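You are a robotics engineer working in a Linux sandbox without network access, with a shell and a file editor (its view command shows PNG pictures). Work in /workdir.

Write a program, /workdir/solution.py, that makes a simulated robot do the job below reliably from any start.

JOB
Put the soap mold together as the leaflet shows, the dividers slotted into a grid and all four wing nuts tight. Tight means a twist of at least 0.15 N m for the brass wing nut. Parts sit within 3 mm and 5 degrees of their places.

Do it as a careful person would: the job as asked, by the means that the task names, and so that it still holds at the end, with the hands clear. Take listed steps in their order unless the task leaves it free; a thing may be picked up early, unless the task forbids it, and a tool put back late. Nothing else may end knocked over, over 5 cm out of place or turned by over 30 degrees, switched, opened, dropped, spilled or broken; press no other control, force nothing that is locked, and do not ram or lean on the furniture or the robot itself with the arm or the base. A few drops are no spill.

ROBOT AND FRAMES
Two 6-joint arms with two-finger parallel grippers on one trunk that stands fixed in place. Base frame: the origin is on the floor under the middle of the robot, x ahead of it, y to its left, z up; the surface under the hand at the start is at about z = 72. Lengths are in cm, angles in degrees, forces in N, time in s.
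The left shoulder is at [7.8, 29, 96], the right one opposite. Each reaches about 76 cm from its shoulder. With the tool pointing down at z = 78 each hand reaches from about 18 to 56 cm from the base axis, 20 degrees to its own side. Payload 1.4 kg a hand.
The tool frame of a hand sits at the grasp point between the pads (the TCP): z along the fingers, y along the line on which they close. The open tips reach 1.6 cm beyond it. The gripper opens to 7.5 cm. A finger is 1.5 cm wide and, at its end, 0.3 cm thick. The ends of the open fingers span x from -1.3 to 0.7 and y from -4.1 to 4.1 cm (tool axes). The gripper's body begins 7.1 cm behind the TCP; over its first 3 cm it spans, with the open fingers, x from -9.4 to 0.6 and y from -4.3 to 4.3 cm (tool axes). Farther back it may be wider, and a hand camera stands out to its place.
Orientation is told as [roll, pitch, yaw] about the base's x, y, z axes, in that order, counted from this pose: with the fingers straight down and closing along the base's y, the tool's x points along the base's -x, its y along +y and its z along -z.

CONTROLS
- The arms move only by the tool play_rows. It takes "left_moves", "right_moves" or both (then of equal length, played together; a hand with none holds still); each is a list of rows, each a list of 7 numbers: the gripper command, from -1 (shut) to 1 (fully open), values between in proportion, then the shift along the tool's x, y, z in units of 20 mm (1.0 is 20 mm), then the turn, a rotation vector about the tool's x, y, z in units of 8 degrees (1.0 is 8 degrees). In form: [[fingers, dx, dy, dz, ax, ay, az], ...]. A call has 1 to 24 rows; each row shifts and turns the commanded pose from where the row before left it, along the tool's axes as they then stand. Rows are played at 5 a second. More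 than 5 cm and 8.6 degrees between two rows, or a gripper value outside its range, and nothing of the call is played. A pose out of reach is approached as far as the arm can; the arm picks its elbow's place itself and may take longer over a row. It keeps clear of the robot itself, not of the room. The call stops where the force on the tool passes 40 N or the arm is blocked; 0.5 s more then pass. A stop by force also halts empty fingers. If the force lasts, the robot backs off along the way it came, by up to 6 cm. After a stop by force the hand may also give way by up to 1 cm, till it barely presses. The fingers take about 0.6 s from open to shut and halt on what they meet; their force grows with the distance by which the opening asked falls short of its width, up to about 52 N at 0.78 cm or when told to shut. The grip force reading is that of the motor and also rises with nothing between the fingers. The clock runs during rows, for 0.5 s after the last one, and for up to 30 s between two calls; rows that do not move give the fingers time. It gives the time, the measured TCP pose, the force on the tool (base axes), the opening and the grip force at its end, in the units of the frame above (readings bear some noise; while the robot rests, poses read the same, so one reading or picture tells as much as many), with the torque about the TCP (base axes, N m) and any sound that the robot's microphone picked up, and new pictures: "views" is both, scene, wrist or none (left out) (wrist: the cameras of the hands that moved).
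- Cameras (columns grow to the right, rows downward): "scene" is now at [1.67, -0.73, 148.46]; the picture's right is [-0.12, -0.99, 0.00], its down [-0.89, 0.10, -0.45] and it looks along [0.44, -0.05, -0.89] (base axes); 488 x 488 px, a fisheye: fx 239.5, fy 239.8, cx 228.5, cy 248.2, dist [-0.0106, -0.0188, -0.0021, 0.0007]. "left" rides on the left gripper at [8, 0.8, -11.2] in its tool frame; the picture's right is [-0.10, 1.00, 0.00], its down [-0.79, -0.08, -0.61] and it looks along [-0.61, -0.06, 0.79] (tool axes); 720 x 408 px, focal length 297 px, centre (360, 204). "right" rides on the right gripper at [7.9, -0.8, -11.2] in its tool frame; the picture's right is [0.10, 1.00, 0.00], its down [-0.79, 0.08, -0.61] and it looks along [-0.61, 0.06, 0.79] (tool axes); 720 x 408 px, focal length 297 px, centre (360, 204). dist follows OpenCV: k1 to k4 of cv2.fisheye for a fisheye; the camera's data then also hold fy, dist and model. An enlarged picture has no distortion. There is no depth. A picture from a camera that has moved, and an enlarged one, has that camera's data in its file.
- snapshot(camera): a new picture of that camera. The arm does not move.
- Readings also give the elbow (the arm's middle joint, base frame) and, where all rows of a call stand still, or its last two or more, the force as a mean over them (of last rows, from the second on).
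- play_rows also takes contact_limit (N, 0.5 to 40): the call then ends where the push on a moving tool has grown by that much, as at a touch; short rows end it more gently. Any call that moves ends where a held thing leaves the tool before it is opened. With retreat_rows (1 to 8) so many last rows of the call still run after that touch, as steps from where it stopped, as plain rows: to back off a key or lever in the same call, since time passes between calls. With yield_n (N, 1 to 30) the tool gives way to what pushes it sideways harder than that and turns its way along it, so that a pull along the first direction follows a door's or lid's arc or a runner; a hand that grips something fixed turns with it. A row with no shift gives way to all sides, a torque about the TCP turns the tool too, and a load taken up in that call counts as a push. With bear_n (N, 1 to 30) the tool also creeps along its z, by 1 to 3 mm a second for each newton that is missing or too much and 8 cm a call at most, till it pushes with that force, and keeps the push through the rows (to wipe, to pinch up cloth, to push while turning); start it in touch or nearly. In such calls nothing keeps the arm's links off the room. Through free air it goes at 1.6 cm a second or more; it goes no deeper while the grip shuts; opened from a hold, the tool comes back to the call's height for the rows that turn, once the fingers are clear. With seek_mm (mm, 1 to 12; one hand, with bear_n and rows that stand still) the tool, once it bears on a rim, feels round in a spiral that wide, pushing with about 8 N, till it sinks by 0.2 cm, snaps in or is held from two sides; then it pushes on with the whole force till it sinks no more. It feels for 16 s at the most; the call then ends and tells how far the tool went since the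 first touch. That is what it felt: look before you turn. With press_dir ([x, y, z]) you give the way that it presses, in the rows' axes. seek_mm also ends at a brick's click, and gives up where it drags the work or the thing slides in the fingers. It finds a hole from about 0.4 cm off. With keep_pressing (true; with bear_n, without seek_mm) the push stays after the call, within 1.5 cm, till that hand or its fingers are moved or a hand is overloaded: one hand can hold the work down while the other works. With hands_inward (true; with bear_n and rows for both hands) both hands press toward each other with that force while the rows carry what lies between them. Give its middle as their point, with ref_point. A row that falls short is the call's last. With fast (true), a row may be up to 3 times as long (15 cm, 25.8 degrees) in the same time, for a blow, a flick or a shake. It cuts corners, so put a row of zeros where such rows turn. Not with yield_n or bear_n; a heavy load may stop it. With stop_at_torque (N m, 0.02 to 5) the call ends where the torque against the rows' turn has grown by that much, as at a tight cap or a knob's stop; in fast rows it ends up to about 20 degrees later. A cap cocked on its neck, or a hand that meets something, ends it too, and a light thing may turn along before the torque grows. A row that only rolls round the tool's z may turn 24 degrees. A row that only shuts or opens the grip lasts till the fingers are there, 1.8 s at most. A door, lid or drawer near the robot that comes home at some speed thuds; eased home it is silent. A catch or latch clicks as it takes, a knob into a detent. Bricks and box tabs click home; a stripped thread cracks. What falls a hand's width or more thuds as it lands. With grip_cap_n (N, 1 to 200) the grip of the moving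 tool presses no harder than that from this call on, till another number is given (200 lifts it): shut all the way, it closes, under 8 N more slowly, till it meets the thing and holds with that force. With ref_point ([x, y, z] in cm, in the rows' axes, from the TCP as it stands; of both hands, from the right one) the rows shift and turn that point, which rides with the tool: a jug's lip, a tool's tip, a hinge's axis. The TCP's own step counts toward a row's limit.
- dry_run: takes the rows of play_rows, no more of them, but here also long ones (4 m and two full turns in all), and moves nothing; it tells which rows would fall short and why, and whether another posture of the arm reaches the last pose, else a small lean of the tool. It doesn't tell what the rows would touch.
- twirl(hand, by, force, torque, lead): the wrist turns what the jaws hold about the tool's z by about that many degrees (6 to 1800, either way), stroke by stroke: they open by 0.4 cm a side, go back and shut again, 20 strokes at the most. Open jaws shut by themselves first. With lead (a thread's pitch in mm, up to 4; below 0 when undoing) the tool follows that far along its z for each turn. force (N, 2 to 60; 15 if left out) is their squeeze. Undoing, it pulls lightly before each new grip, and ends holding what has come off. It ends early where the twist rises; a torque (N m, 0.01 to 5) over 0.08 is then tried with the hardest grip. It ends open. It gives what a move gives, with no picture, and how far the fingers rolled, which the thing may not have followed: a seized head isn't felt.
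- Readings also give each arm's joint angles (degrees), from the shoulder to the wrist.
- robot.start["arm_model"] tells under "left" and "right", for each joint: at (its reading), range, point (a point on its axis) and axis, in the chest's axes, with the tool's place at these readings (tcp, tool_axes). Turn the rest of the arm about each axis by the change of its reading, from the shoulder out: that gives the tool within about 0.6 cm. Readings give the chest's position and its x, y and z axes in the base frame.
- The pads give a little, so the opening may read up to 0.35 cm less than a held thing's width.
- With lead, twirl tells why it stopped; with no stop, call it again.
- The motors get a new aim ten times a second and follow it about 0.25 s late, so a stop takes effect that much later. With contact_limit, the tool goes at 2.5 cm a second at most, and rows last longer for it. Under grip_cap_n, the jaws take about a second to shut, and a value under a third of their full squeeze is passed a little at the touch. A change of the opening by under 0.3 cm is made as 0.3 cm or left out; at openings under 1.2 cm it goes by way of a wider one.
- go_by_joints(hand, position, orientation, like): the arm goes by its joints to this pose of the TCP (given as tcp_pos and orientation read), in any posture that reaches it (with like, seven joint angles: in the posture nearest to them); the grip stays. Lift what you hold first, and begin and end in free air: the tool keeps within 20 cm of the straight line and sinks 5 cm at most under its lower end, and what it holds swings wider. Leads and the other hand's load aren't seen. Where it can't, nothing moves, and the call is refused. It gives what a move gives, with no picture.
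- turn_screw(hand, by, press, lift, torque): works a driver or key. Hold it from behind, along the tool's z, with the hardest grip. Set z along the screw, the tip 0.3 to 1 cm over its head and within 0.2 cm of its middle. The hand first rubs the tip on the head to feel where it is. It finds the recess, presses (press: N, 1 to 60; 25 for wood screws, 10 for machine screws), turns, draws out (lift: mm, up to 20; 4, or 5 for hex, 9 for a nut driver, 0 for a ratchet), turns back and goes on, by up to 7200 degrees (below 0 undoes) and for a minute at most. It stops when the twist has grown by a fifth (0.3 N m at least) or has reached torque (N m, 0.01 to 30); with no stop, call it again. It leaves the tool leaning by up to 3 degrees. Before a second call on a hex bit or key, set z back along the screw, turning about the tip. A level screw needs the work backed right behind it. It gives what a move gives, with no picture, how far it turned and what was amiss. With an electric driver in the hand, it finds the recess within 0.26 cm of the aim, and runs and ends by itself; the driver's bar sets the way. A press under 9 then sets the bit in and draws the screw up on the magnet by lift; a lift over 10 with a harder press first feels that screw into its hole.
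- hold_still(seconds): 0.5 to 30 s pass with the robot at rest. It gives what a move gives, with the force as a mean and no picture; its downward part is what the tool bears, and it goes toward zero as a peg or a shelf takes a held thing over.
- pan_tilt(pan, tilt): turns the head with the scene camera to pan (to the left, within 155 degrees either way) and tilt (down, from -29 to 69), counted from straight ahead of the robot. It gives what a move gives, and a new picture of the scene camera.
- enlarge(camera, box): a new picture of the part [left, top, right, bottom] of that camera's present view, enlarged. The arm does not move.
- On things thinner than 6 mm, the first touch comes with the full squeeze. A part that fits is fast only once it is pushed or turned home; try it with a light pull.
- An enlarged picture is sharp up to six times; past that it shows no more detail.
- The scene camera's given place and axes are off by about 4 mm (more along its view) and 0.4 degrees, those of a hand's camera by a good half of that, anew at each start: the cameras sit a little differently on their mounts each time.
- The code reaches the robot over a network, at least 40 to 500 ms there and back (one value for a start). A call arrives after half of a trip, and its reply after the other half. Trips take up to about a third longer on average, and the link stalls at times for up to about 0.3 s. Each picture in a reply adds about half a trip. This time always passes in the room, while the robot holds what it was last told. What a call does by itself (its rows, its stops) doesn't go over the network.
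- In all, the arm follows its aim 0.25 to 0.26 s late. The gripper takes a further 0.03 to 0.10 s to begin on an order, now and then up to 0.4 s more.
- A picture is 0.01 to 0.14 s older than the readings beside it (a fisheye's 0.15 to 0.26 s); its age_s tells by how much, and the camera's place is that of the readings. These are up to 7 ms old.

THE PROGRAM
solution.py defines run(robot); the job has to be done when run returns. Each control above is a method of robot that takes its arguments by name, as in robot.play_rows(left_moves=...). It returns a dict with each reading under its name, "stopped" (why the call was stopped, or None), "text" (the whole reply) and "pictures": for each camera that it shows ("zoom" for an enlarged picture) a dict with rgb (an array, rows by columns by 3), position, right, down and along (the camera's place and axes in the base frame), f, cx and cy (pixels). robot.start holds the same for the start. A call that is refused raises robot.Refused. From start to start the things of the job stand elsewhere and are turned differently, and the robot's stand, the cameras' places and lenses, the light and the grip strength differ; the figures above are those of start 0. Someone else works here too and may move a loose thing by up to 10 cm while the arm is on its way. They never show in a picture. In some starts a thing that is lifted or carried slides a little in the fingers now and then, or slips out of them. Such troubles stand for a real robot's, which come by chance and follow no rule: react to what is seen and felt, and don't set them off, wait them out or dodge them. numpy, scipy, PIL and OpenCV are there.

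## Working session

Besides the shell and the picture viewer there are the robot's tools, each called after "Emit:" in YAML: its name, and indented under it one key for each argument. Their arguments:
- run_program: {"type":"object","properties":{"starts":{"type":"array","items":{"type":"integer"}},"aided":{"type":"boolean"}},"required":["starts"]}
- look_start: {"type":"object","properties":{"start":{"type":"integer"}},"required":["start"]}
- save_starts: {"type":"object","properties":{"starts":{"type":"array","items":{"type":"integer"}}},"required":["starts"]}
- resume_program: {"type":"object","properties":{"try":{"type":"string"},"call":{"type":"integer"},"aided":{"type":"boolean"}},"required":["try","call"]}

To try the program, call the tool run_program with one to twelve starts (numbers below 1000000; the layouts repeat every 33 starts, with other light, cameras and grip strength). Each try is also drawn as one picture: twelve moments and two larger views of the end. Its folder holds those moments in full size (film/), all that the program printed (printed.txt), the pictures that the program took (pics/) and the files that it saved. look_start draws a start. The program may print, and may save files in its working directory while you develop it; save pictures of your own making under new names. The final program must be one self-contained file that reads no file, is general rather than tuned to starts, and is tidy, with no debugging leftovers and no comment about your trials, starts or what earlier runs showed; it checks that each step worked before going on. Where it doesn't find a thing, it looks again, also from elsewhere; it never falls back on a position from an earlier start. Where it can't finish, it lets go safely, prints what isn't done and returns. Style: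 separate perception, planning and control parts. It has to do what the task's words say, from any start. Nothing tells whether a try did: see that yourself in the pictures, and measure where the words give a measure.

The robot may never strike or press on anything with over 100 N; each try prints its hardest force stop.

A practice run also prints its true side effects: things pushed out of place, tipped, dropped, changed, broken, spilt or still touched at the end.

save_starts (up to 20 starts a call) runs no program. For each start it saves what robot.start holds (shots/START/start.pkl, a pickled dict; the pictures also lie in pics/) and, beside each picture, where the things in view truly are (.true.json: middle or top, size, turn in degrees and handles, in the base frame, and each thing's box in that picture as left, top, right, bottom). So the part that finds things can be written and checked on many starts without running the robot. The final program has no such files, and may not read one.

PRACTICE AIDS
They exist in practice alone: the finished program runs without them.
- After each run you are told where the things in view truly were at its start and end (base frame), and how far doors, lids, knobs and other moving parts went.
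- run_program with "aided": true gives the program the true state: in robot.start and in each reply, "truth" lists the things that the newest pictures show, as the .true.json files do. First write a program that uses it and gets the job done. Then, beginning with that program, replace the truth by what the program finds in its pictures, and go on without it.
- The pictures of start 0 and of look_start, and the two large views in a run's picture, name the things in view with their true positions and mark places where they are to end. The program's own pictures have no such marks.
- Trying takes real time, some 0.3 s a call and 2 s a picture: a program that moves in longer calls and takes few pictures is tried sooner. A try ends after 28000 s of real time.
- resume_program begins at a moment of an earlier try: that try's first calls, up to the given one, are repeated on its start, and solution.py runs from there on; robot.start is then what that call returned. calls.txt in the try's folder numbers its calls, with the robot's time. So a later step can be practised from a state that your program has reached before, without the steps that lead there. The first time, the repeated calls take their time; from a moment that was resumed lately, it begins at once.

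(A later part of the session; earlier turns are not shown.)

```bash
cd /workdir; cat dev/src/c_vision2.py dev/src/d_arm.py
```

```text
# ======================================================================================
# Perception: finding things on the table
# ======================================================================================

def ramp(values, start, end):
    return np.clip((values - start) / (end - start), 0, 1)


def likeness(looks, material):
    """From 0 to 1, how much pixels look like a material."""
    light, red, blue = np.moveaxis(looks, -1, 0)
    warm, leafy = red - blue, -(red + blue) / 2
    if material == TABLE:
        return ramp(warm, -0.05, -0.2) * ramp(leafy, 0.2, 0.12)
    if material == GREEN:
        return ramp(leafy, 0.1, 0.2) * ramp(red, -0.02, -0.15)
    if material == DARK:
        return ramp(red, 0.0, 0.15) * ramp(light, 4.3, 4.0) * ramp(blue, -0.45, -0.3)
    if material in (WHITE, SHEET):
        return ramp(np.abs(warm - 0.1), 0.45, 0.3) * ramp(light, 4.1, 4.6) * ramp(leafy, 0.2, 0.1)
    if material == PINE:
        return ramp(warm, 0.3, 0.5) * ramp(light, 3.6, 4.2)
    return ramp(warm, 0.2, 0.5)


def rest_pose(kind, rotation):
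    """The pose of a thing turned so, on the table over the origin."""
    corners = np.vstack([solid.corners for solid in SHAPES[kind].solids]) @ rotation.T
    return frame((0, 0, TABLE_Z - corners[:, 2].min()), rotation)


def footprint(body):
    """The convex outline of a body seen from straight above."""
    return cv2.convexHull(apply(body.pose, body.shape.corners)[:, :2].astype(np.float32))[:, 0]


def overlap(a, b):
    """The area that two bodies' footprints share."""
    return cv2.intersectConvexConvex(footprint(a), footprint(b))[0]


class TableMap:
    """Views from one place, laid onto the table's plane."""

    CELL = 0.2
    ORIGIN, SIZE = np.array([8.0, -80.0]), np.array([480, 780])

    def __init__(self, views):
        self.views, self.eye = views, views[0].eye
        spots = self.ORIGIN + self.CELL * np.moveaxis(np.indices(self.SIZE), 0, -1)
        spots = np.dstack([spots, np.full(self.SIZE, TABLE_Z)])
        self.looks, best = np.zeros((*self.SIZE, 3), np.float32), np.zeros(self.SIZE)
        for view in views:
            pixels, depth = view.project(spots)
            inset = np.minimum(pixels, view.size - 1 - pixels).min(2) * (depth > 1)
            better = inset > best
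            self.looks[better], best[better] = view.sample(view.looks, pixels)[better], inset[better]
        self.unknown = best <= 0
        blue = cv2.morphologyEx((likeness(self.looks, TABLE) > 0.7).astype(np.uint8), cv2.MORPH_OPEN,
                                np.ones((9, 9), np.uint8))
        count, labels, stats, _ = cv2.connectedComponentsWithStats(blue)
        large = np.isin(labels, 1 + np.nonzero(stats[1:, 4] > 0.1 * stats[1:, 4].max(initial=0))[0])
        self.table = np.zeros(self.SIZE, np.uint8)
        if large.any():
            cv2.fillConvexPoly(self.table, cv2.convexHull(np.argwhere(large)[:, ::-1]), 1)

    def cells(self, points):
        """Where points appear in the map, as rows and columns."""
        drop = np.maximum(self.eye[2] - points[..., 2:], 1.0)
        spots = self.eye[:2] + (points[..., :2] - self.eye[:2]) * (self.eye[2] - TABLE_Z) / drop
        return (spots - self.ORIGIN) / self.CELL

    def covered(self, bodies):
        mask = np.zeros(self.SIZE, np.uint8)
        for body in bodies:
            for solid in body.shape.solids:
                cells = np.rint(self.cells(apply(body.pose, solid.corners))).astype(np.int32)
                cv2.fillConvexPoly(mask, cv2.convexHull(cells[:, ::-1].copy()), 1)
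        return cv2.dilate(mask, np.ones((3, 3), np.uint8)) > 0

    def _probes(self, pieces, centre):
        """Cells just inside and just outside the outlines of convex pieces, counted from a centre."""
        inside, outside = [], []
        for corners in pieces:
            outline = cv2.convexHull((self.cells(corners) - self.cells(centre)).astype(np.float32))[:, 0]
            for a, b in zip(outline, np.roll(outline, 1, 0)):
                count = int(min(length(b - a) / 6 + 0.7, 14 / len(pieces) + 2))
                spots = a + (b - a) * ((np.arange(count) + 0.5) / max(count, 1))[:, None]
                normal = unit(b - a)[::-1] * (1, -1)
                normal *= np.sign(normal @ (a - outline.mean(0)))
                inside.append(spots - 1.5 * normal)
                outside.append(spots + 2.5 * normal)
        return (np.rint(np.vstack(spots)).astype(int) for spots in (inside, outside))

    def candidates(self, pieces, material, known, yaws, count, spacing=0.4):
        """The likeliest shifts and turns, as poses, of convex pieces of one material."""
        field = likeness(self.looks, material)
        hidden = self.covered(known) | self.unknown
        middle = np.vstack(pieces).mean(0)
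        spots = self.ORIGIN + spacing * np.argwhere(np.ones((self.SIZE * self.CELL / spacing).astype(int)))
        spots = spots[self.table[tuple(((spots - self.ORIGIN) / self.CELL + 0.5).astype(int).T)] > 0]
        cells = np.rint(self.cells(np.column_stack([spots, np.full(len(spots), middle[2])]))).astype(int)
        cells = np.clip(cells, 0, self.SIZE - 1)
        near = cv2.dilate(field * ~hidden, np.ones((4 * len(pieces) ** 2 - 3,) * 2, np.uint8))
        keep = near[tuple(cells.T)] > 0.6
        spots, cells = spots[keep], cells[keep]
        field[hidden] = 0.3
        found = []
        blocks = np.floor(spots / (0.15 * (self.eye[2] - TABLE_Z)))
        for block in np.unique(blocks, axis=0):
            some = (blocks == block).all(1)
            centre = np.r_[spots[some].mean(0), middle[2]]
            for yaw in yaws:
                pose = flat(*centre, yaw) @ frame(-middle)
                inside, outside = (
                    field[tuple(np.moveaxis(np.clip(cells[some, None] + probes, 0, self.SIZE - 1), 2, 0))].mean(1)
                    for probes in self._probes([apply(pose, piece) for piece in pieces], centre))
                worth = inside - 0.8 * outside
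                found += [(worth[i], *spots[some][i], yaw) for i in np.argsort(-worth)[:2]]
        picked = []
        for worth, x, y, yaw in sorted(found, reverse=True):
            if worth > 0.2 and len(picked) < count and all(np.hypot(x - a, y - b) > 2.5 for a, b, _ in picked):
                picked.append((x, y, yaw))
        return [flat(x, y, middle[2], yaw) @ frame(-middle) for x, y, yaw in picked]

    def blobs(self, material, known, least, most):
        """The middles of unexplained patches of a material, with areas between least and most."""
        mask = (likeness(self.looks, material) > 0.5) & ~self.covered(known) & ~self.unknown
        mask = cv2.morphologyEx(mask.astype(np.uint8), cv2.MORPH_CLOSE, np.ones((3, 3), np.uint8))
        mask = cv2.morphologyEx(mask, cv2.MORPH_OPEN, np.ones((2, 2), np.uint8))
        _, _, stats, middles = cv2.connectedComponentsWithStats(mask)
        return [self.ORIGIN + self.CELL * middle[::-1] for stat, middle in zip(stats[1:], middles[1:])
                if least < stat[4] * self.CELL ** 2 < most and self.table[tuple(middle[::-1].astype(int))]]


def best_fit(views, groups, scenery, shift, degrees, gap=4.0):
    """Fits alternative groups of bodies on the table; gives them with their qualities, best first."""
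    rated = [(fit(views, group, [sliding(group, shift, degrees)], scenery, gap=gap).quality(), group)
             for group in groups]
    return sorted(rated, key=lambda pair: -pair[0])


def find_standing(table, kind, material, known, count, rest=np.eye(3)):
    """Up to count things of a kind that rest on the table, turned as given or about the upright."""
    home = rest_pose(kind, rest)
    pieces = [apply(home, SHAPES[kind].corners)]
    poses = table.candidates(pieces, material, known, np.arange(0, 180, 4) * DEG, count + 3)
    groups = [[Body(kind, pose @ home)] for pose in poses]
    found = []
    for quality, (body,) in best_fit(table.views, groups, known, 0.4, 2.5):
        if quality > LEAST_QUALITY and len(found) < count and all(overlap(body, b) < 1 for b in known + found):
            found.append(body)
    return found


def turned_round(body):
    return Body(body.kind, twisted(body.pose, np.r_[0, 0, 0, Z * np.pi], body.position))


def find_base(table):
    sheet = SHAPES["base"].solids[1].corners + Z * TABLE_Z
    poses = table.candidates([sheet], SHEET, [], np.arange(-90, 90, 4) * DEG, 3, spacing=0.6)
    rated = best_fit(table.views, [[Body("base", pose @ frame(Z * TABLE_Z))] for pose in poses], [], 0.5, 2.5)
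    return rated[0][1] if rated and rated[0][0] > LEAST_QUALITY else []


def find_leaflet(table, known):
    foot = np.array([(x, y, TABLE_Z + z) for x, z in ((0, 0), (2.5, 4.7)) for y in both(21.0)])
    poses = table.candidates([foot], SHEET, known, np.arange(-45, 45, 3) * DEG, 4, spacing=0.6)
    rated = best_fit(table.views, [[Body("leaflet", pose @ frame(Z * TABLE_Z))] for pose in poses], known, 1.0, 2)
    return rated[0][1] if rated and rated[0][0] > LEAST_QUALITY else []


def find_rack(table, colour, material, count, known):
    """A full rack, followed by its dividers."""
    homes = [frame((0, (i - (count - 1) / 2) * RACK_PITCH, TABLE_Z + RACK_FLOOR + DIVIDER_HEIGHT / 2))
             for i in range(count)]
    upper = SHAPES[colour + " divider"].corners.clip((-99, -99, -0.5), 99)
    poses = table.candidates([apply(home, upper) for home in homes], material, known,
                             np.arange(-90, 90, 4) * DEG, 3)
    groups = [[Body(colour + " rack", pose @ frame(Z * TABLE_Z))]
              + [Body(colour + " divider", pose @ home) for home in homes] for pose in poses]
    rated = best_fit(table.views, groups, known, 0.4, 2.5)
    return rated[0][1] if rated and rated[0][0] > LEAST_QUALITY else []


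NUT_LYING = turn(X * np.pi / 2)


def nut_guesses(spot, rests=(NUT_LYING,)):
    """Nuts in all turns, with their middles over a spot."""
    guesses = []
    for rest in rests:
        for yaw in np.arange(0, 360 if abs(rest[2, 2]) < 0.5 else 180, 45) * DEG:
            pose = rest_pose("nut", turn(Z * yaw) @ rest)
            guesses.append([Body("nut", shifted(pose, np.r_[spot - (pose[:3, :3] @ Z * 0.85)[:2], 0]))])
    return guesses


def find_nuts(table, known, count):
    rated = []
    for spot in table.blobs(BRASS, known, 0.8, 9):
        spot = spot + (table.eye[:2] - spot) * 0.75 / (table.eye[2] - TABLE_Z)
        rated.append(best_fit(table.views, nut_guesses(spot), known, 0.25, 15, gap=2.0)[0])
    found = []
    for quality, (nut,) in sorted(rated, key=lambda pair: -pair[0]):
        if quality > LEAST_QUALITY and len(found) < count and all(overlap(nut, b) < 2 for b in known + found):
            found.append(nut)
    return found


def face_grooves(views, wall, scenery):
    """Turns a wall round if its grooves show on the other side."""
    others = [b for b in scenery if b is not wall]
    wall.pose = best_fit(views, [[wall], [turned_round(wall)]], others, 0.05, 0.3, gap=2.0)[0][1][0].pose


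LEAST_QUALITY = 0.25
ROUGH_KINDS = ("leaflet", "white rack", "green rack")     # their models are too rough to measure by


def rigid_groups(things):
    """Each rack with the dividers in it, and every other thing alone."""
    racks = [body for body in things if body.kind.endswith("rack")]
    groups = [[rack] + [b for b in things if b.kind.endswith("divider") and overlap(rack, b) > 2]
              for rack in racks]
    return groups + [[body] for body in things if not any(body in group for group in groups)]


def survey(views):
    """All things of the kit that views from one place show on the table."""
    table = TableMap(views)
    things = find_base(table)
    things += find_leaflet(table, things)
    things += find_rack(table, "green", GREEN, 4, things)
    things += find_rack(table, "white", WHITE, 2, things)
    for kind, material in (("long wall", PINE), ("short wall", PINE), ("bar", DARK)):
        things += find_standing(table, kind, material, things, 2)
    things += find_nuts(table, things, 4)
    for wall in things:
        if wall.kind.endswith("wall"):
            face_grooves(views, wall, things)
    return things


# ======================================================================================
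# The arm's kinematics
# ======================================================================================

HANDS = {"left": 1, "right": -1}
SHOULDER = np.array([6.0, 30.0, 96.0])
SHOULDER_LINK, UPPER_ARM, FOREARM = X * 2.0, Z * 26.4, np.array([24.5, 0, 6.0])
WRIST_LINK, HAND_LINK = Z * -7.4, np.array([-4.4, 0, -16.63])
JOINT_AXES = (Z, Y, Y, Y, X, Z)
JOINT_LOW = np.array([-140, -88, -88, -178, -88, -118]) * DEG
JOINT_HIGH = np.array([140, 118, 85, -2, 88, 118]) * DEG


def joints_from_reading(degrees, side):
    """Joint angles as used here: the same senses for both arms, all zero with the tool down."""
    a = np.array(degrees, float)
    return np.array([-side * a[0], a[1], a[3] - 90, a[4] - 90, side * (a[5] - 90), side * a[6]]) * DEG


def joints_as_reading(joints, side):
    q = joints / DEG
    return [-side * q[0], q[1], 0.0, q[2] + 90, q[3] + 90, side * q[4] + 90, side * q[5]]


class Chain:
    """An arm at some joint angles: each joint's place and axis, and the tool's pose."""

    def __init__(self, joints, side):
        place, rotation = SHOULDER * (1, side, 1), np.eye(3)
        self.places, self.axes = np.zeros((6, 3)), np.zeros((6, 3))
        links = (SHOULDER_LINK, UPPER_ARM, FOREARM, WRIST_LINK, 0 * Z, HAND_LINK)
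        for i, (angle, axis, link) in enumerate(zip(joints, JOINT_AXES, links)):
            self.places[i], self.axes[i] = place, rotation @ axis
            rotation = rotation @ turn(axis * angle)
            place = place + rotation @ link
        self.tool = frame(place, rotation @ TOOL_DOWN)

    def rates(self, point=None):
        """The twist at a point (the TCP if none is given) for each joint's turn, as columns."""
        point = self.tool[:3, 3] if point is None else point
        return np.hstack([np.cross(self.axes, point - self.places), self.axes]).T


def solve_joints(tools, side):
    """The elbow-up joint angles for one tool pose or many; NaN where the arm is too short."""
    rotation = tools[..., :3, :3] @ TOOL_DOWN
    wrist = tools[..., :3, 3] - rotation @ HAND_LINK - SHOULDER * (1, side, 1)
    heading = np.arctan2(wrist[..., 1], wrist[..., 0])
    c, s = np.cos(heading)[..., None], np.sin(heading)[..., None]
    ahead = c * rotation[..., 0, :] + s * rotation[..., 1, :]
    aside = c * rotation[..., 1, :] - s * rotation[..., 0, :]
    pitch = np.arctan2(ahead[..., 2], rotation[..., 2, 2])
    out = np.hypot(wrist[..., 0], wrist[..., 1]) - WRIST_LINK[2] * np.sin(pitch) - SHOULDER_LINK[0]
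    up = wrist[..., 2] - WRIST_LINK[2] * np.cos(pitch)
    upper, fore, span = UPPER_ARM[2], length(FOREARM), np.hypot(out, up)
    with np.errstate(invalid="ignore"):
        shoulder = np.arctan2(out, up) - np.arccos((upper ** 2 + span ** 2 - fore ** 2) / (2 * upper * span))
        elbow = np.arccos((span ** 2 - upper ** 2 - fore ** 2) / (2 * upper * fore)) \
            - np.arctan2(FOREARM[0], FOREARM[2])
    return np.stack([heading, shoulder, elbow, pitch - shoulder - elbow,
                     -np.arcsin(np.clip(aside[..., 2], -1, 1)), np.arctan2(aside[..., 0], aside[..., 1])], -1)


def joint_margin(joints):
    """How far the joints are from their nearest limit; negative if out of reach."""
    margins = np.minimum(joints - JOINT_LOW, JOINT_HIGH - joints)
    margins[..., 2] = np.minimum(margins[..., 2], joints[..., 2] + 62 * DEG)
    return np.nan_to_num(margins, nan=-1.0).min(-1)


def read_joints(reply, hand):
    """The joint angles that agree best with all of a reply's rounded readings."""
    side = HANDS[hand]
    coarse = joints_from_reading(reply[hand + "_joint angles"], side)
    chain = Chain(coarse, side)
    tool = frame(reply[hand + "_tcp_pos"], tool_rotation(reply[hand + "_orientation"]))
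    weights = np.r_[[1 / 0.012] * 3, [1 / (0.1 * DEG)] * 3]
    rates = np.vstack([chain.rates() * weights[:, None], np.eye(6) / (0.1 * DEG),
                       chain.rates(chain.places[2])[:3] * (np.arange(6) < 2) / 0.012])
    misses = np.r_[twist_between(chain.tool, tool) * weights, np.zeros(6),
                   (reply[hand + "_elbow"] - chain.places[2]) / 0.012]
    return coarse + np.linalg.lstsq(rates, misses, rcond=None)[0]


class ArmModel:
    """Where the tool truly is at given joint angles.

    The errors are the joints' offsets, a twist of the shoulder and a twist of the hand.
    """

    SPREAD = np.r_[np.array([1, 1.2, 1.5, 3, 3, 4]) * DEG, [1.5] * 3, [0.8 * DEG] * 3, [0.4] * 3, [0.4 * DEG] * 3]
    NOISE = np.r_[[0.08] * 3, [0.2 * DEG] * 3]

    def __init__(self, side, errors=np.zeros(18)):
        self.side, self.offsets = side, errors[:6]
        self.shoulder = twisted(np.eye(4), errors[6:12], SHOULDER * (1, side, 1))
        self.hand = twisted(np.eye(4), errors[12:], np.zeros(3))

    def tool(self, joints):
        return self.shoulder @ Chain(joints + self.offsets, self.side).tool @ self.hand

    def joints_for(self, tools):
        return solve_joints(inverse(self.shoulder) @ tools @ inverse(self.hand), self.side) - self.offsets

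    @classmethod
    def learnt(cls, side, sightings):
        """The model that fits pairs of joint angles and true tool poses."""
        def misses(sigmas):
            model = cls(side, sigmas * cls.SPREAD)
            raw = np.concatenate([twist_between(model.tool(q), tool) / cls.NOISE for q, tool in sightings])
            return np.r_[3 * np.sign(raw) * np.sqrt(2 * np.hypot(1, raw / 3) - 2), sigmas]
        return cls(side, least_squares(misses, np.zeros(18), diff_step=1e-4).x * cls.SPREAD)
```

```bash
cd /workdir; cat dev/src/f_control.py dev/src/g_calib.py dev/lib.py dev/rig.py dev/mk.sh dev/e8.py dev/mont.py
```

```text
# ======================================================================================
# Control: moving the soft arms and looking through their cameras
# ======================================================================================

LAG = np.array([0.25, 0.55, 0.3, 0.3, 0.3, 0.35]) * DEG     # how far friction holds a joint behind its command
SCATTER = 0.12 * DEG                                        # how unevenly a joint comes to rest
BACKLASH = 0.08 * DEG
FULL_OPENING = 7.5
ROWS_PER_CALL = 24
JOINT_CHOICES = [np.array(choice) for choice in itertools.product((False, True), repeat=6)]


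class Trouble(Exception):
    """A step did not work out."""


class Arm:
    """What is known of one arm: its readings, its command and what it holds."""

    def __init__(self, hand, reply):
        self.hand, self.side = hand, HANDS[hand]
        self.model = ArmModel(self.side)
        self.joints = read_joints(reply, hand)
        self.command = self.joints.copy()
        self.drive = np.zeros(6)          # the way in which each joint was last driven, from -1 to 1
        self.slack = np.zeros(6)          # the side of its backlash on which each joint stands
        self.trim = np.eye(4)             # what the last look added to the model's tool pose
        self.mount = inverse(Chain(self.joints, self.side).tool) @ told_pose(reply["pictures"][hand])
        self.width = self.opening = reply[hand + "_grip_width"]
        self.load = self.hold = None      # the held body, and its pose in the tool's axes

    @property
    def true_joints(self):
        return self.joints - BACKLASH * self.slack

    @property
    def tool(self):
        return self.trim @ self.model.tool(self.true_joints)

    def joints_for(self, tools):
        return self.model.joints_for(inverse(self.trim) @ tools)

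    def read(self, reply):
        joints = read_joints(reply, self.hand)
        self.slack = np.clip(self.slack + (joints - self.joints) / (2 * BACKLASH), -1, 1)
        self.joints, self.width = joints, reply[self.hand + "_grip_width"]
        if self.load:
            self.load.pose = self.tool @ self.hold

    def row_to(self, command):
        step = inverse(Chain(self.command, self.side).tool) @ Chain(command, self.side).tool
        self.command = command
        fingers = np.clip(2 * self.opening / FULL_OPENING - 1, -1, 1)
        return [float(v) for v in (fingers, *step[:3, 3] / 2, *turn_of(step[:3, :3]) / (8 * DEG))]

    def commands_along(self, path):
        """Commands that lead the joints along a path, ahead of them by their friction."""
        commands, before = [], self.joints
        for joints in path:
            self.drive = np.clip(self.drive + (joints - before) / SCATTER, -1, 1)
            commands.append(joints + self.drive * LAG)
            before = joints
        return commands

    def learn_command(self, moved):
        """After a move in free air the readings show where the command stands."""
        miss = self.joints + self.drive * LAG - self.command
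        self.command = self.command + miss * moved * np.where(np.abs(miss) > 4 * SCATTER, 0.85, 0.35)

    def best_step(self, goal, point, weights):
        """The joint turns that bring the tool nearest to a goal; a joint that turns also adds its scatter."""
        tool = self.tool
        miss = twist_between(tool, goal)
        miss[:3] = apply(goal @ inverse(tool), point) - point
        rates = Chain(self.true_joints + self.model.offsets, self.side).rates(
            apply(inverse(self.trim @ self.model.shoulder), point)) * weights[:, None]
        best, least = None, np.inf
        for choice in JOINT_CHOICES:
            step = np.zeros(6)
            step[choice] = np.linalg.lstsq(rates[:, choice], miss * weights, rcond=None)[0]
            cost = ((rates @ step - miss * weights) ** 2).sum() + ((rates[:, choice] * SCATTER) ** 2).sum()
            if cost < least:
                best, least = step, cost
        return best, length(miss * weights)


def spaced(side, waypoints, pace, degrees=7.5):
    """Joint angles through waypoints, a row apart at a pace in cm per row, easing in and out."""
    waypoints = np.array(waypoints)
    if np.isnan(waypoints).any():
        raise Trouble("a path leaves the arm's reach")
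    dense = [waypoints[0]]
    for a, b in zip(waypoints, waypoints[1:]):
        dense += list(np.linspace(a, b, int(np.abs(b - a).max() / (4 * DEG)) + 2)[1:])
    tools = [Chain(joints, side).tool for joints in dense]
    steps = [twist_between(a, b) for a, b in zip(tools, tools[1:])]
    times = np.cumsum([0] + [max(length(s[:3]) / pace, length(s[3:]) / (degrees * DEG), 1e-6) for s in steps])
    count = int(np.ceil(times[-1])) + (times[-1] > 3)
    speeds = np.ones(max(count, 1))
    if times[-1] > 3:
        speeds[[0, -1]] = 0.5
    moments = np.cumsum(speeds) / speeds.sum() * times[-1]
    return list(np.column_stack([np.interp(moments, times, column) for column in np.array(dense).T]))


class Rig:
    """The robot: two arms and the head camera."""

    HEAD_TILT = 58
    OVERVIEW = ([68, 175, 218, 325], [158, 175, 308, 325], [250, 175, 400, 325])

    def __init__(self, robot):
        self.robot, self.reply = robot, robot.start
        self.arms = [Arm(hand, robot.start) for hand in HANDS]
        self.head_error = np.eye(4)
        self.fisheye = robot.start["pictures"]["scene"]

    def _read(self, reply):
        self.reply = reply
        for arm in self.arms:
            arm.read(reply)
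        return reply

    def send(self, commands, **options):
        """Plays joint commands for one arm or both; tells whether they ran without a stop."""
        count = max(len(rows) for rows in commands.values())
        for first in range(0, count, ROWS_PER_CALL):
            moves = {arm.hand + "_moves": [arm.row_to(rows[min(i, len(rows) - 1)])
                                           for i in range(first, min(count, first + ROWS_PER_CALL))]
                     for arm, rows in commands.items()}
            if self._read(self.robot.play_rows(**moves, **options))["stopped"]:
                for arm in commands:
                    arm.command, arm.drive = arm.joints.copy(), np.zeros(6)
                return False
        return True

    def follow(self, paths, free=True, **options):
        """Leads arms along paths of joint angles; free says that they touch nothing."""
        before = {arm: arm.joints for arm in paths}
        done = self.send({arm: arm.commands_along(path) for arm, path in paths.items()}, **options)
        if done and free:
            for arm in paths:
                arm.learn_command(np.abs(arm.joints - before[arm]) > 3 * SCATTER)
        return done

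    def line_path(self, arm, goals, pace):
        """Joint angles along straight lines from where the tool is through some poses."""
        poses = [arm.tool]
        for goal in goals:
            start, twist = poses[-1], twist_between(poses[-1], goal)
            count = int(max(length(twist[:3]) / 1.5, length(twist[3:]) / (6 * DEG))) + 1
            poses += [blend(start, goal, (i + 1) / count) for i in range(count)]
        return spaced(arm.side, [arm.joints, *arm.joints_for(np.array(poses[1:]))], pace)

    def line(self, arm, *goals, pace=1.5, free=True, **options):
        return self.follow({arm: self.line_path(arm, goals, pace)}, free, **options)

    def settle(self, arm, goal, point, tolerances, tries=5):
        """Nudges single joints till a point of the tool is within tolerances of its place at the goal."""
        local = apply(inverse(arm.tool), point)
        for _ in range(tries):
            step, miss = arm.best_step(goal, apply(arm.tool, local), 1 / np.array(tolerances))
            if miss < 1.2 or not step.any():
                break
            before, moved = arm.joints, step != 0
            arm.drive = np.where(moved, np.sign(step), 0.5 * arm.drive)
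            backlash = moved * BACKLASH * (arm.drive - arm.slack)
            self.send({arm: [before + step + backlash + arm.drive * LAG]})
            arm.learn_command(moved * np.where(np.abs(arm.joints - before) > SCATTER, 1, 0.7))

    def set_opening(self, arms, opening, **options):
        """Opens the fingers to a width, or shuts them."""
        for arm in arms:
            arm.opening = opening
        self.send({arm: [arm.command] for arm in arms}, **options)

    # ---- cameras ----

    def hand_view(self, arm, picture=None):
        picture = picture or self.robot.snapshot(camera=arm.hand)["pictures"][arm.hand]
        return View(picture, arm.tool @ arm.mount, gripper_bodies(arm.tool, arm.width))

    def aim_head(self):
        self.fisheye = self._read(self.robot.pan_tilt(pan=0, tilt=self.HEAD_TILT))["pictures"]["scene"]

    def head_view(self, box):
        picture = self.robot.enlarge(camera="scene", box=[int(v) for v in box])["pictures"]["zoom"]
        return View(picture, self.head_error @ told_pose(picture))

    def overview(self):
        return [self.head_view(box) for box in self.OVERVIEW]


# ======================================================================================
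# Calibration: what the cameras tell about the arms
# ======================================================================================

# Postures of the left arm, as joint angles in degrees.
PARKED = (71, 9, 7, -16, 0, -11)
TOUR = [(7, 19, 11, -30, 0, 78), (-4, 15, 24, -67, 0, 60), (12, 12, 24, -36, 0, 0), (10, 50, -38, -18, -31, -43),
        (-14, 48, -33, -10, 0, 0), (-14, 22, 2, -24, 0, -90), (-8, 12, 20, -45, 22, -70), (-28, 16, 14, -30, 0, 9)]


def posture(degrees, side):
    return np.multiply(degrees, (side, 1, 1, 1, side, side)) * DEG


def calibrate_mount(arm, views):
    """Finds the camera's place on the hand from the fingers, which alone stay sharp in the mean picture."""
    sideways = frame((0, 0, 300), turn(Y * np.pi / 2))
    mean = dict(views[0].picture, rgb=np.mean([view.rgb for view in views], 0))
    view = View(mean, sideways @ arm.mount)
    fingers = [Body("finger", sideways @ frame((0, side * arm.width / 2, 0)),
                    finger_shape(side, FINGER, FINGER_SECTIONS[:3])) for side in both(1)]
    match = fit([view], fingers, [Freedom([view], view.eye, spread_of(0.3, 0.2))], searches=2, gap=3.0)
    arm.mount = inverse(sideways) @ view.pose
    return match.quality()


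def calibrate(rig, things, head_views):
    """Shows the table to both hand cameras in several postures and fits cameras, things and arm models."""
    sights = {arm: [] for arm in rig.arms}
    for place in TOUR:
        paths = {arm: spaced(arm.side, [arm.joints, posture(place, arm.side)], 3.5)
                 for arm in rig.arms}
        rig.follow({arm: path + path[-1:] for arm, path in paths.items()}, views="wrist")
        for arm in rig.arms:
            sights[arm].append((arm.true_joints, rig.hand_view(arm, rig.reply["pictures"][arm.hand])))
    targets = [body for body in things if body.kind not in ROUGH_KINDS]
    for arm in rig.arms:
        calibrate_mount(arm, [view for _, view in sights[arm]])
        good = []
        for joints, view in sights[arm]:
            model = ArmModel.learnt(arm.side, [(q, v.pose @ inverse(arm.mount)) for q, v in good]) \
                if good else arm.model
            tool = model.tool(joints)
            view = View(view.picture, tool @ arm.mount, gripper_bodies(tool, arm.width))
            spread = spread_of(0.5, 1.5) if len(good) > 1 else spread_of(0.8, (2.5, 2.5, 4))
            match = fit([view], targets, [Freedom([view], tool[:3, 3], spread)], things, searches=3, gap=8.0)
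            if match.quality() > 0.3 and match.support() > 50:
                good.append((joints, view))
        if len(good) < 4:
            raise Trouble(f"the {arm.hand} camera does not make out the kit")
        sights[arm] = good
    hand_views = [view for arm in rig.arms for _, view in sights[arm]]
    for _ in range(2):
        freedoms = [Freedom(head_views, head_views[0].eye, spread_of(0.5, 0.5))] \
            + [Freedom([view], view.eye, spread_of(0.5, 1.0)) for view in hand_views] \
            + [sliding(group, 0.5, 5 if group[0].kind == "nut" else 1) for group in rigid_groups(things)]
        fit(head_views + hand_views, targets, freedoms, things, searches=0, gap=8.0)
    rig.head_error = head_views[0].pose @ inverse(head_views[0].told)
    for arm in rig.arms:
        arm.model = ArmModel.learnt(arm.side, [(q, view.pose @ inverse(arm.mount)) for q, view in sights[arm]])
    return sights


import glob,pickle,json,sys,time,os
_src=''.join(open(f).read() for f in sorted(glob.glob('/workdir/dev/src/*.py')))
open('/tmp/_built.py','w').write(_src)
exec(compile(_src,'/tmp/_built.py','exec'))
np.set_printoptions(precision=2,suppress=True,linewidth=200)
KIND={'long mold wall':'long wall','short mold wall':'short wall','dark clamp bar':'bar','long white divider':'white divider','short green divider':'green divider'}
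def nut_lying(c,yaw):
    ax=np.array([np.cos(yaw),np.sin(yaw),0]); return frame(np.array([c[0],c[1],72.75])-0.95*ax,np.column_stack([np.cross(Z,ax),Z,ax]))
def truth_bodies(T):
    out=[]
    for t in T:
        c=t['centre'];y=t['yaw']*DEG
        if t['name'] in KIND: out.append(Body(KIND[t['name']],flat(*c,y)))
        elif 'nut' in t['name']: out.append(Body('nut',nut_lying(c,y-np.pi/2)))
        elif 'base' in t['name']: out.append(Body('base',flat(c[0],c[1],72,y+np.pi/2)))
        elif 'narrow' in t['name']: out.append(Body('white rack',flat(c[0],c[1],72,y+np.pi/2)))
        elif 'wide' in t['name']: out.append(Body('green rack',flat(c[0],c[1],72,y+np.pi/2)))
    return out
def overlay(view,targets,scenery=(),k=2,gap=4.0,score=True):
    im=cv2.resize(view.rgb.astype(np.uint8)[...,::-1],None,fx=k,fy=k,interpolation=cv2.INTER_CUBIC)
    e=Edges(view,targets,scenery,gap)
    if len(e.owner):
        s=e.scores(1).max(1)
        for p,q in zip(e.pixels,s):
            c=tuple(int(v) for v in np.rint(((p+.5)*k-.5)*16))
            cv2.circle(im,c,14 if k>1 else 8,(0,int(255*min(1,q*2)),int(255*min(1,2-2*q))) if score else (255,0,255),-1,cv2.LINE_AA,4)
    return im
sys.path.insert(0,'/workdir/dev')
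from mont import mont
def start0():
    L=pickle.load(open('/workdir/runs/008_start0/log.pkl','rb'))
    B=[b for b in truth_bodies(L[0][2]['truth'])]
    return B+[Body('base',flat(55,-2,72)),Body('white rack',flat(49.5,31.6,72,2*DEG)),Body('green rack',flat(46.2,-27.2,72,5*DEG))]

def read_tool(r,h): return frame(r[h+'_tcp_pos'],tool_rotation(r[h+'_orientation']))
def wrist_view(r,h,key=None):
    return View(r['pictures'][key or h],blockers=gripper_bodies(read_tool(r,h),r[h+'_grip_width']))
def tw(a,b): return twist_between(a,b)*[1,1,1,57.3,57.3,57.3]

# ---- experiment harness ----
import pickle, time
np.set_printoptions(precision=2,suppress=True,linewidth=200)
def tw(a,b): return twist_between(a,b)*[1,1,1,57.3,57.3,57.3]
class Tap:
    def __init__(s,robot): s._r=robot; s.log=[('start',{},robot.start,None)]; s.start=robot.start; s.Refused=robot.Refused; s.truth=robot.start.get('truth',[])
    def __getattr__(s,name):
        f=getattr(s._r,name)
        def call(**kw):
            r=f(**kw); s.log.append((name,kw,r,None))
            if r.get('truth'): s.truth=r['truth']
            return r
        return call
def say(rig,arm,tag=''):
    r=rig.reply;h=arm.hand
    print(len(rig.robot.log)-1,tag,'t',r['time'],'p',arm.tool[:3,3],'o',tool_degrees(arm.tool[:3,:3]),'F',r[h+'_ft_force'],'T',r[h+'_ft_torque'],'w',arm.width,'lag',(arm.command-arm.joints)/DEG,r['stopped'] or '')
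def run(robot):
    t=Tap(robot)
    try: go(t)
    finally: pickle.dump(t.log,open('log.pkl','wb'))
#!/bin/sh
cd /workdir; cat dev/src/*.py dev/rig.py dev/$1.py > solution.py
def go(robot):
    rig=Rig(robot)
    rig.follow({a:spaced(a.side,[a.joints,posture(PARKED,a.side)],3.5) for a in rig.arms})
    rig.aim_head();V=rig.overview();things=survey(V)
    print([b.kind for b in things])
    m0=[a.mount for a in rig.arms]
    sights=calibrate(rig,things,V)
    for a,m in zip(rig.arms,m0):
        print(a.hand,'mount',tw(m,a.mount),'off',a.model.offsets/DEG,len(sights[a]))
        print(np.array([tw(a.model.tool(q),v.pose@inverse(a.mount)) for q,v in sights[a]]).std(0))
    for t in robot.start['truth']:
        b=min(things,key=lambda b:length(b.position-t['centre']))
        if 'nut' not in t['name'] and 'div' not in t['name']:print(b.kind,b.position-t['centre'],round(wrap(2*(yaw_of(b.pose)-t['yaw']*DEG))/2/DEG,1))
    L,R=rig.arms
    rig.follow({R:spaced(-1,[R.joints,posture(PARKED,-1)],3.5)})
    base=things[0];T=[b for b in things if b.kind not in ROUGH_KINDS]
    for p,o in (((42,0,86),(0,0,-90)),((35,-5,85),(0,0,0)),((44,12,85),(0,0,-30)),((58,20,85),(0,-40,0))):
        goal=frame(p,tool_rotation(o));L.trim=np.eye(4)
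        rig.follow({L:spaced(1,[L.joints,L.joints_for(shifted(goal,Z*3))],3)})
        rig.line(L,goal,pace=1.0);print('line',tw(L.tool,goal))
        for i in range(4):
            rig.settle(L,goal,L.tool[:3,3],[.05,.05,.15,.7*DEG,.7*DEG,.25*DEG],tries=1);print('  settle',len(robot.log),tw(L.tool,goal))
        v=rig.hand_view(L);m=fit([v],T,[Freedom([v],L.tool[:3,3],spread_of(.3,.6))],things)
        print('  seen',round(m.quality(),2),tw(L.tool,v.pose@inverse(L.mount)))
    pickle.dump(([(b.kind,b.pose) for b in things]),open('things.pkl','wb'))
import sys,cv2,numpy as np
def mont(files,out,cols,scale=1.0):
    ims=[cv2.imread(f) if isinstance(f,str) else f for f in files]
    ims=[cv2.resize(i,None,fx=scale,fy=scale,interpolation=cv2.INTER_CUBIC if scale>1 else cv2.INTER_AREA) for i in ims]
    h=max(i.shape[0] for i in ims);w=max(i.shape[1] for i in ims)
    rows=(len(ims)+cols-1)//cols
    M=np.zeros((rows*h,cols*w,3),np.uint8)
    for k,i in enumerate(ims):
        M[k//cols*h:k//cols*h+i.shape[0],k%cols*w:k%cols*w+i.shape[1]]=i
        if isinstance(files[k],str): cv2.putText(M,files[k].split('/')[-1][:-4],(k%cols*w+3,k//cols*h+14),0,0.45,(0,255,255),1)
    cv2.imwrite(out,M)
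if __name__=='__main__':
    mont(sys.argv[4:],sys.argv[1],int(sys.argv[2]),float(sys.argv[3]))
```

View /workdir/start0/pics/000_scene.png

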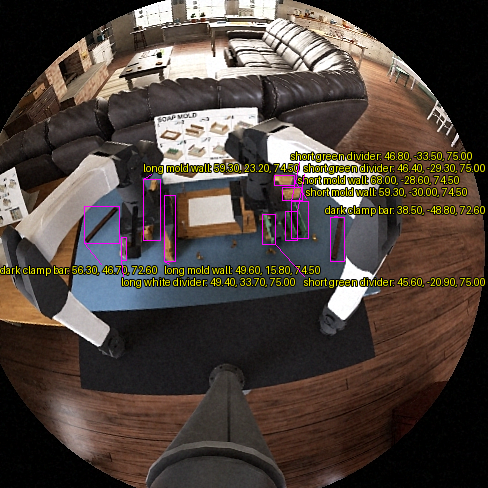

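```bash
cd /workdir; ls runs/008_start0/pics runs/009_start0/pics runs/012_start0/pics | head -80; cat dev/t10.py; cat dev/plot.py | head -40; python3 - <<'E'
import pickle
L=pickle.load(open('runs/008_start0/log.pkl','rb'))
for t in L[0][2]['truth']: print(t)
print([ (n,k) for n,k,_,_ in L][:12] if 0 else len(L))
E
```

```text
runs/008_start0/pics:
000_left.json
000_left.png
000_right.json
000_right.png
000_scene.json
000_scene.png
003_scene.json
003_scene.png
004_zoom.json
004_zoom.png
005_zoom.json
005_zoom.png
006_zoom.json
006_zoom.png

runs/009_start0/pics:
000_left.json
000_left.png
000_right.json
000_right.png
000_scene.json
000_scene.png
003_left.json
003_left.png
004_zoom.json
004_zoom.png
007_left.json
007_left.png
008_zoom.json
008_zoom.png
010_left.json
010_left.png
011_zoom.json
011_zoom.png
014_left.json
014_left.png
015_zoom.json
015_zoom.png
021_left.json
021_left.png
025_left.json
025_left.png
027_right.json
027_right.png
028_zoom.json
028_zoom.png
031_right.json
031_right.png
032_zoom.json
032_zoom.png
036_right.json
036_right.png
037_zoom.json
037_zoom.png
038_zoom.json
038_zoom.png
040_right.json
040_right.png
041_zoom.json
041_zoom.png
042_zoom.json
042_zoom.png
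051_right.json
051_right.png
052_zoom.json
052_zoom.png
056_right.json
056_right.png
057_zoom.json
057_zoom.png
060_right.json
060_right.png
061_zoom.json
061_zoom.png

runs/012_start0/pics:
000_left.json
000_left.png
000_right.json
from lib import *
ims=[]
for f in sys.argv[1:]:
    L=pickle.load(open(f'runs/{f}/log.pkl','rb'))
    B=truth_bodies(L[0][2]['truth'])
    V=[View(l[2]['pictures']['zoom']) for l in L if l[0]=='enlarge'][:3]
    t=time.time();S=survey(V);t=time.time()-t
    m=fit(V,S,[sliding(S,.001,.001)],searches=0)
    out=[]
    for s in S:
        c=[b for b in B if b.kind==s.kind and length(b.position-s.position)<3]
        e=''
        if c:
            b=min(c,key=lambda b:length(b.position-s.position));d=tw(b.pose,s.pose)
            e='%.1f,%.1f,%.0f'%(d[0],d[1],d[5])
        else: e='@%.1f,%.1f,%.0f'%(*s.position[:2],yaw_of(s.pose)/DEG)
        if 'divider' not in s.kind: out.append('%s %.2f %s'%(s.kind[:7],m.quality(s),e))
    print(f,len(S),'%.1fs'%t,tw(V[0].told,V[0].pose)[2:5],' | '.join(out))
    ims+=[overlay(v,S,k=1,gap=3) for v in V]
mont(ims[:9],'/tmp/m.png',3)
import numpy as np,cv2
COL=[(0,0,220),(0,150,0),(220,0,0),(0,150,200),(200,0,200),(150,150,0),(0,0,0),(120,120,120)]
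def plot(series,title='',w=330,h=230,dots=False):
    im=np.full((h,w,3),255,np.uint8)
    X=np.concatenate([np.ravel(s[0]) for s in series]);Y=np.concatenate([np.ravel(s[1]) for s in series])
    x0,x1,y0,y1=np.nanmin(X),np.nanmax(X)+1e-9,np.nanmin(Y),np.nanmax(Y)+1e-9
    f=lambda x,y:(int(35+(x-x0)/(x1-x0)*(w-42)),int(h-16-(y-y0)/(y1-y0)*(h-34)))
    if y0<0<y1: cv2.line(im,f(x0,0),f(x1,0),(210,210,210))
    if x0<0<x1: cv2.line(im,f(0,y0),f(0,y1),(210,210,210))
    for k,s in enumerate(series):
        P=[f(a,b) for a,b in zip(s[0],s[1])]
        for a,b in zip(P,P[1:]):
            if not dots: cv2.line(im,a,b,COL[k%8],1,cv2.LINE_AA)
        for a in P: cv2.circle(im,a,2 if dots else 1,COL[k%8],-1)
    T=lambda t,p:cv2.putText(im,t,p,0,.38,(0,0,0),1,cv2.LINE_AA)
    T(title,(60,11));T('%.2f'%y1,(0,22));T('%.2f'%y0,(0,h-16));T('%.2f'%x0,(35,h-3));T('%.2f'%x1,(w-45,h-3))
    return im
{'name': 'long mold wall', 'centre': [49.6, 15.8, 74.5], 'size': [26.8, 2.2, 5.0], 'yaw': 1.0, 'tilt': 0, 'foot_top_z': [72.0, 77.0]}
{'name': 'short mold wall', 'centre': [59.3, -30.0, 74.5], 'size': [15.3, 1.4, 5.0], 'yaw': -83.0, 'tilt': 0, 'foot_top_z': [72.0, 77.0]}
{'name': 'dark clamp bar', 'centre': [38.5, -48.8, 72.6], 'size': [19.8, 2.0, 1.2], 'yaw': -29.0, 'tilt': 0, 'foot_top_z': [72.0, 73.2]}
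{'name': 'long mold wall', 'centre': [59.3, 23.2, 74.5], 'size': [26.8, 2.2, 5.0], 'yaw': -4.0, 'tilt': 0, 'foot_top_z': [72.0, 77.0]}
{'name': 'short mold wall', 'centre': [68.0, -28.6, 74.5], 'size': [15.3, 1.4, 5.0], 'yaw': -96.0, 'tilt': 0, 'foot_top_z': [72.0, 77.0]}
{'name': 'dark clamp bar', 'centre': [56.3, 46.7, 72.6], 'size': [19.8, 2.0, 1.2], 'yaw': 139.0, 'tilt': 0, 'foot_top_z': [72.0, 73.2]}
{'name': 'long white divider', 'centre': [49.4, 33.7, 75.0], 'size': [21.8, 0.4, 4.4], 'yaw': 2.0, 'tilt': 0, 'foot_top_z': [72.8, 77.2]}
{'name': 'long white divider', 'centre': [49.5, 29.5, 75.0], 'size': [21.8, 0.4, 4.4], 'yaw': 2.0, 'tilt': 0, 'foot_top_z': [72.8, 77.2]}
{'name': 'short green divider', 'centre': [45.6, -20.9, 75.0], 'size': [14.2, 0.4, 4.4], 'yaw': 5.0, 'tilt': 0, 'foot_top_z': [72.8, 77.2]}
{'name': 'short green divider', 'centre': [46.0, -25.1, 75.0], 'size': [14.2, 0.4, 4.4], 'yaw': 5.0, 'tilt': 0, 'foot_top_z': [72.8, 77.2]}
{'name': 'short green divider', 'centre': [46.4, -29.3, 75.0], 'size': [14.2, 0.4, 4.4], 'yaw': 5.0, 'tilt': 0, 'foot_top_z': [72.8, 77.2]}
{'name': 'short green divider', 'centre': [46.8, -33.5, 75.0], 'size': [14.2, 0.4, 4.4], 'yaw': 5.0, 'tilt': 0, 'foot_top_z': [72.8, 77.2]}
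{'name': 'brass wing nut', 'centre': [40.3, -7.5, 72.7], 'size': [3.4, 1.5, 1.9], 'yaw': 163.0, 'tilt': 90, 'foot_top_z': [72.0, 73.5]}
{'name': 'brass wing nut', 'centre': [35.6, -20.3, 72.7], 'size': [3.4, 1.5, 1.9], 'yaw': -95.0, 'tilt': 90, 'foot_top_z': [72.0, 73.5]}
{'name': 'brass wing nut', 'centre': [36.9, 5.0, 72.7], 'size': [3.4, 1.5, 1.9], 'yaw': 28.0, 'tilt': 90, 'foot_top_z': [72.0, 73.5]}
{'name': 'brass wing nut', 'centre': [39.4, -38.6, 72.7], 'size': [3.4, 1.5, 1.9], 'yaw': 1.0, 'tilt': 90, 'foot_top_z': [72.0, 73.5]}
7
```

```bash
cd /workdir; ls runs/012_start0; cat runs/012_start0/calls.txt | cut -c1-160 | head -30; nproc; free -g
```

```text
calls.txt
film
film.png
log.pkl
pics
printed.txt
solution.py
things.pkl
1 4.1 s play_rows
2 5.3 s pan_tilt
3 5.6 s enlarge
4 6.0 s enlarge
5 6.3 s enlarge
6 17.7 s play_rows
7 20.2 s play_rows
8 23.2 s play_rows
9 26.1 s play_rows
10 28.7 s play_rows
11 32.6 s play_rows
12 35.2 s play_rows
13 38.4 s play_rows
14 50.2 s play_rows
15 53.3 s play_rows
16 55.1 s play_rows
17 56.0 s play_rows
18 57.0 s play_rows
19 57.9 s play_rows
20 58.8 s play_rows
21 59.0 s snapshot
22 62.5 s play_rows
23 63.8 s play_rows
24 64.8 s play_rows
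25 65.7 s play_rows
26 65.9 s snapshot
27 68.5 s play_rows
28 69.8 s play_rows
29 70.7 s play_rows
30 71.6 s play_rows
2
               total        used        free      shared  buff/cache   available
Mem:               3           0           3           0           0           3
Swap:              0           0           0
```

```bash
cd /workdir; python3 dev/mont.py /tmp/m.png 3 0.8 runs/008_start0/pics/004_zoom.png runs/008_start0/pics/005_zoom.png runs/008_start0/pics/006_zoom.png runs/008_start4/pics/004_zoom.png runs/008_start4/pics/005_zoom.png runs/008_start4/pics/006_zoom.png; python3 dev/mont.py /tmp/m2.png 3 0.7 $(ls runs/009_start0/pics/*_zoom.png | head -12)
```

```text
(no output)
```

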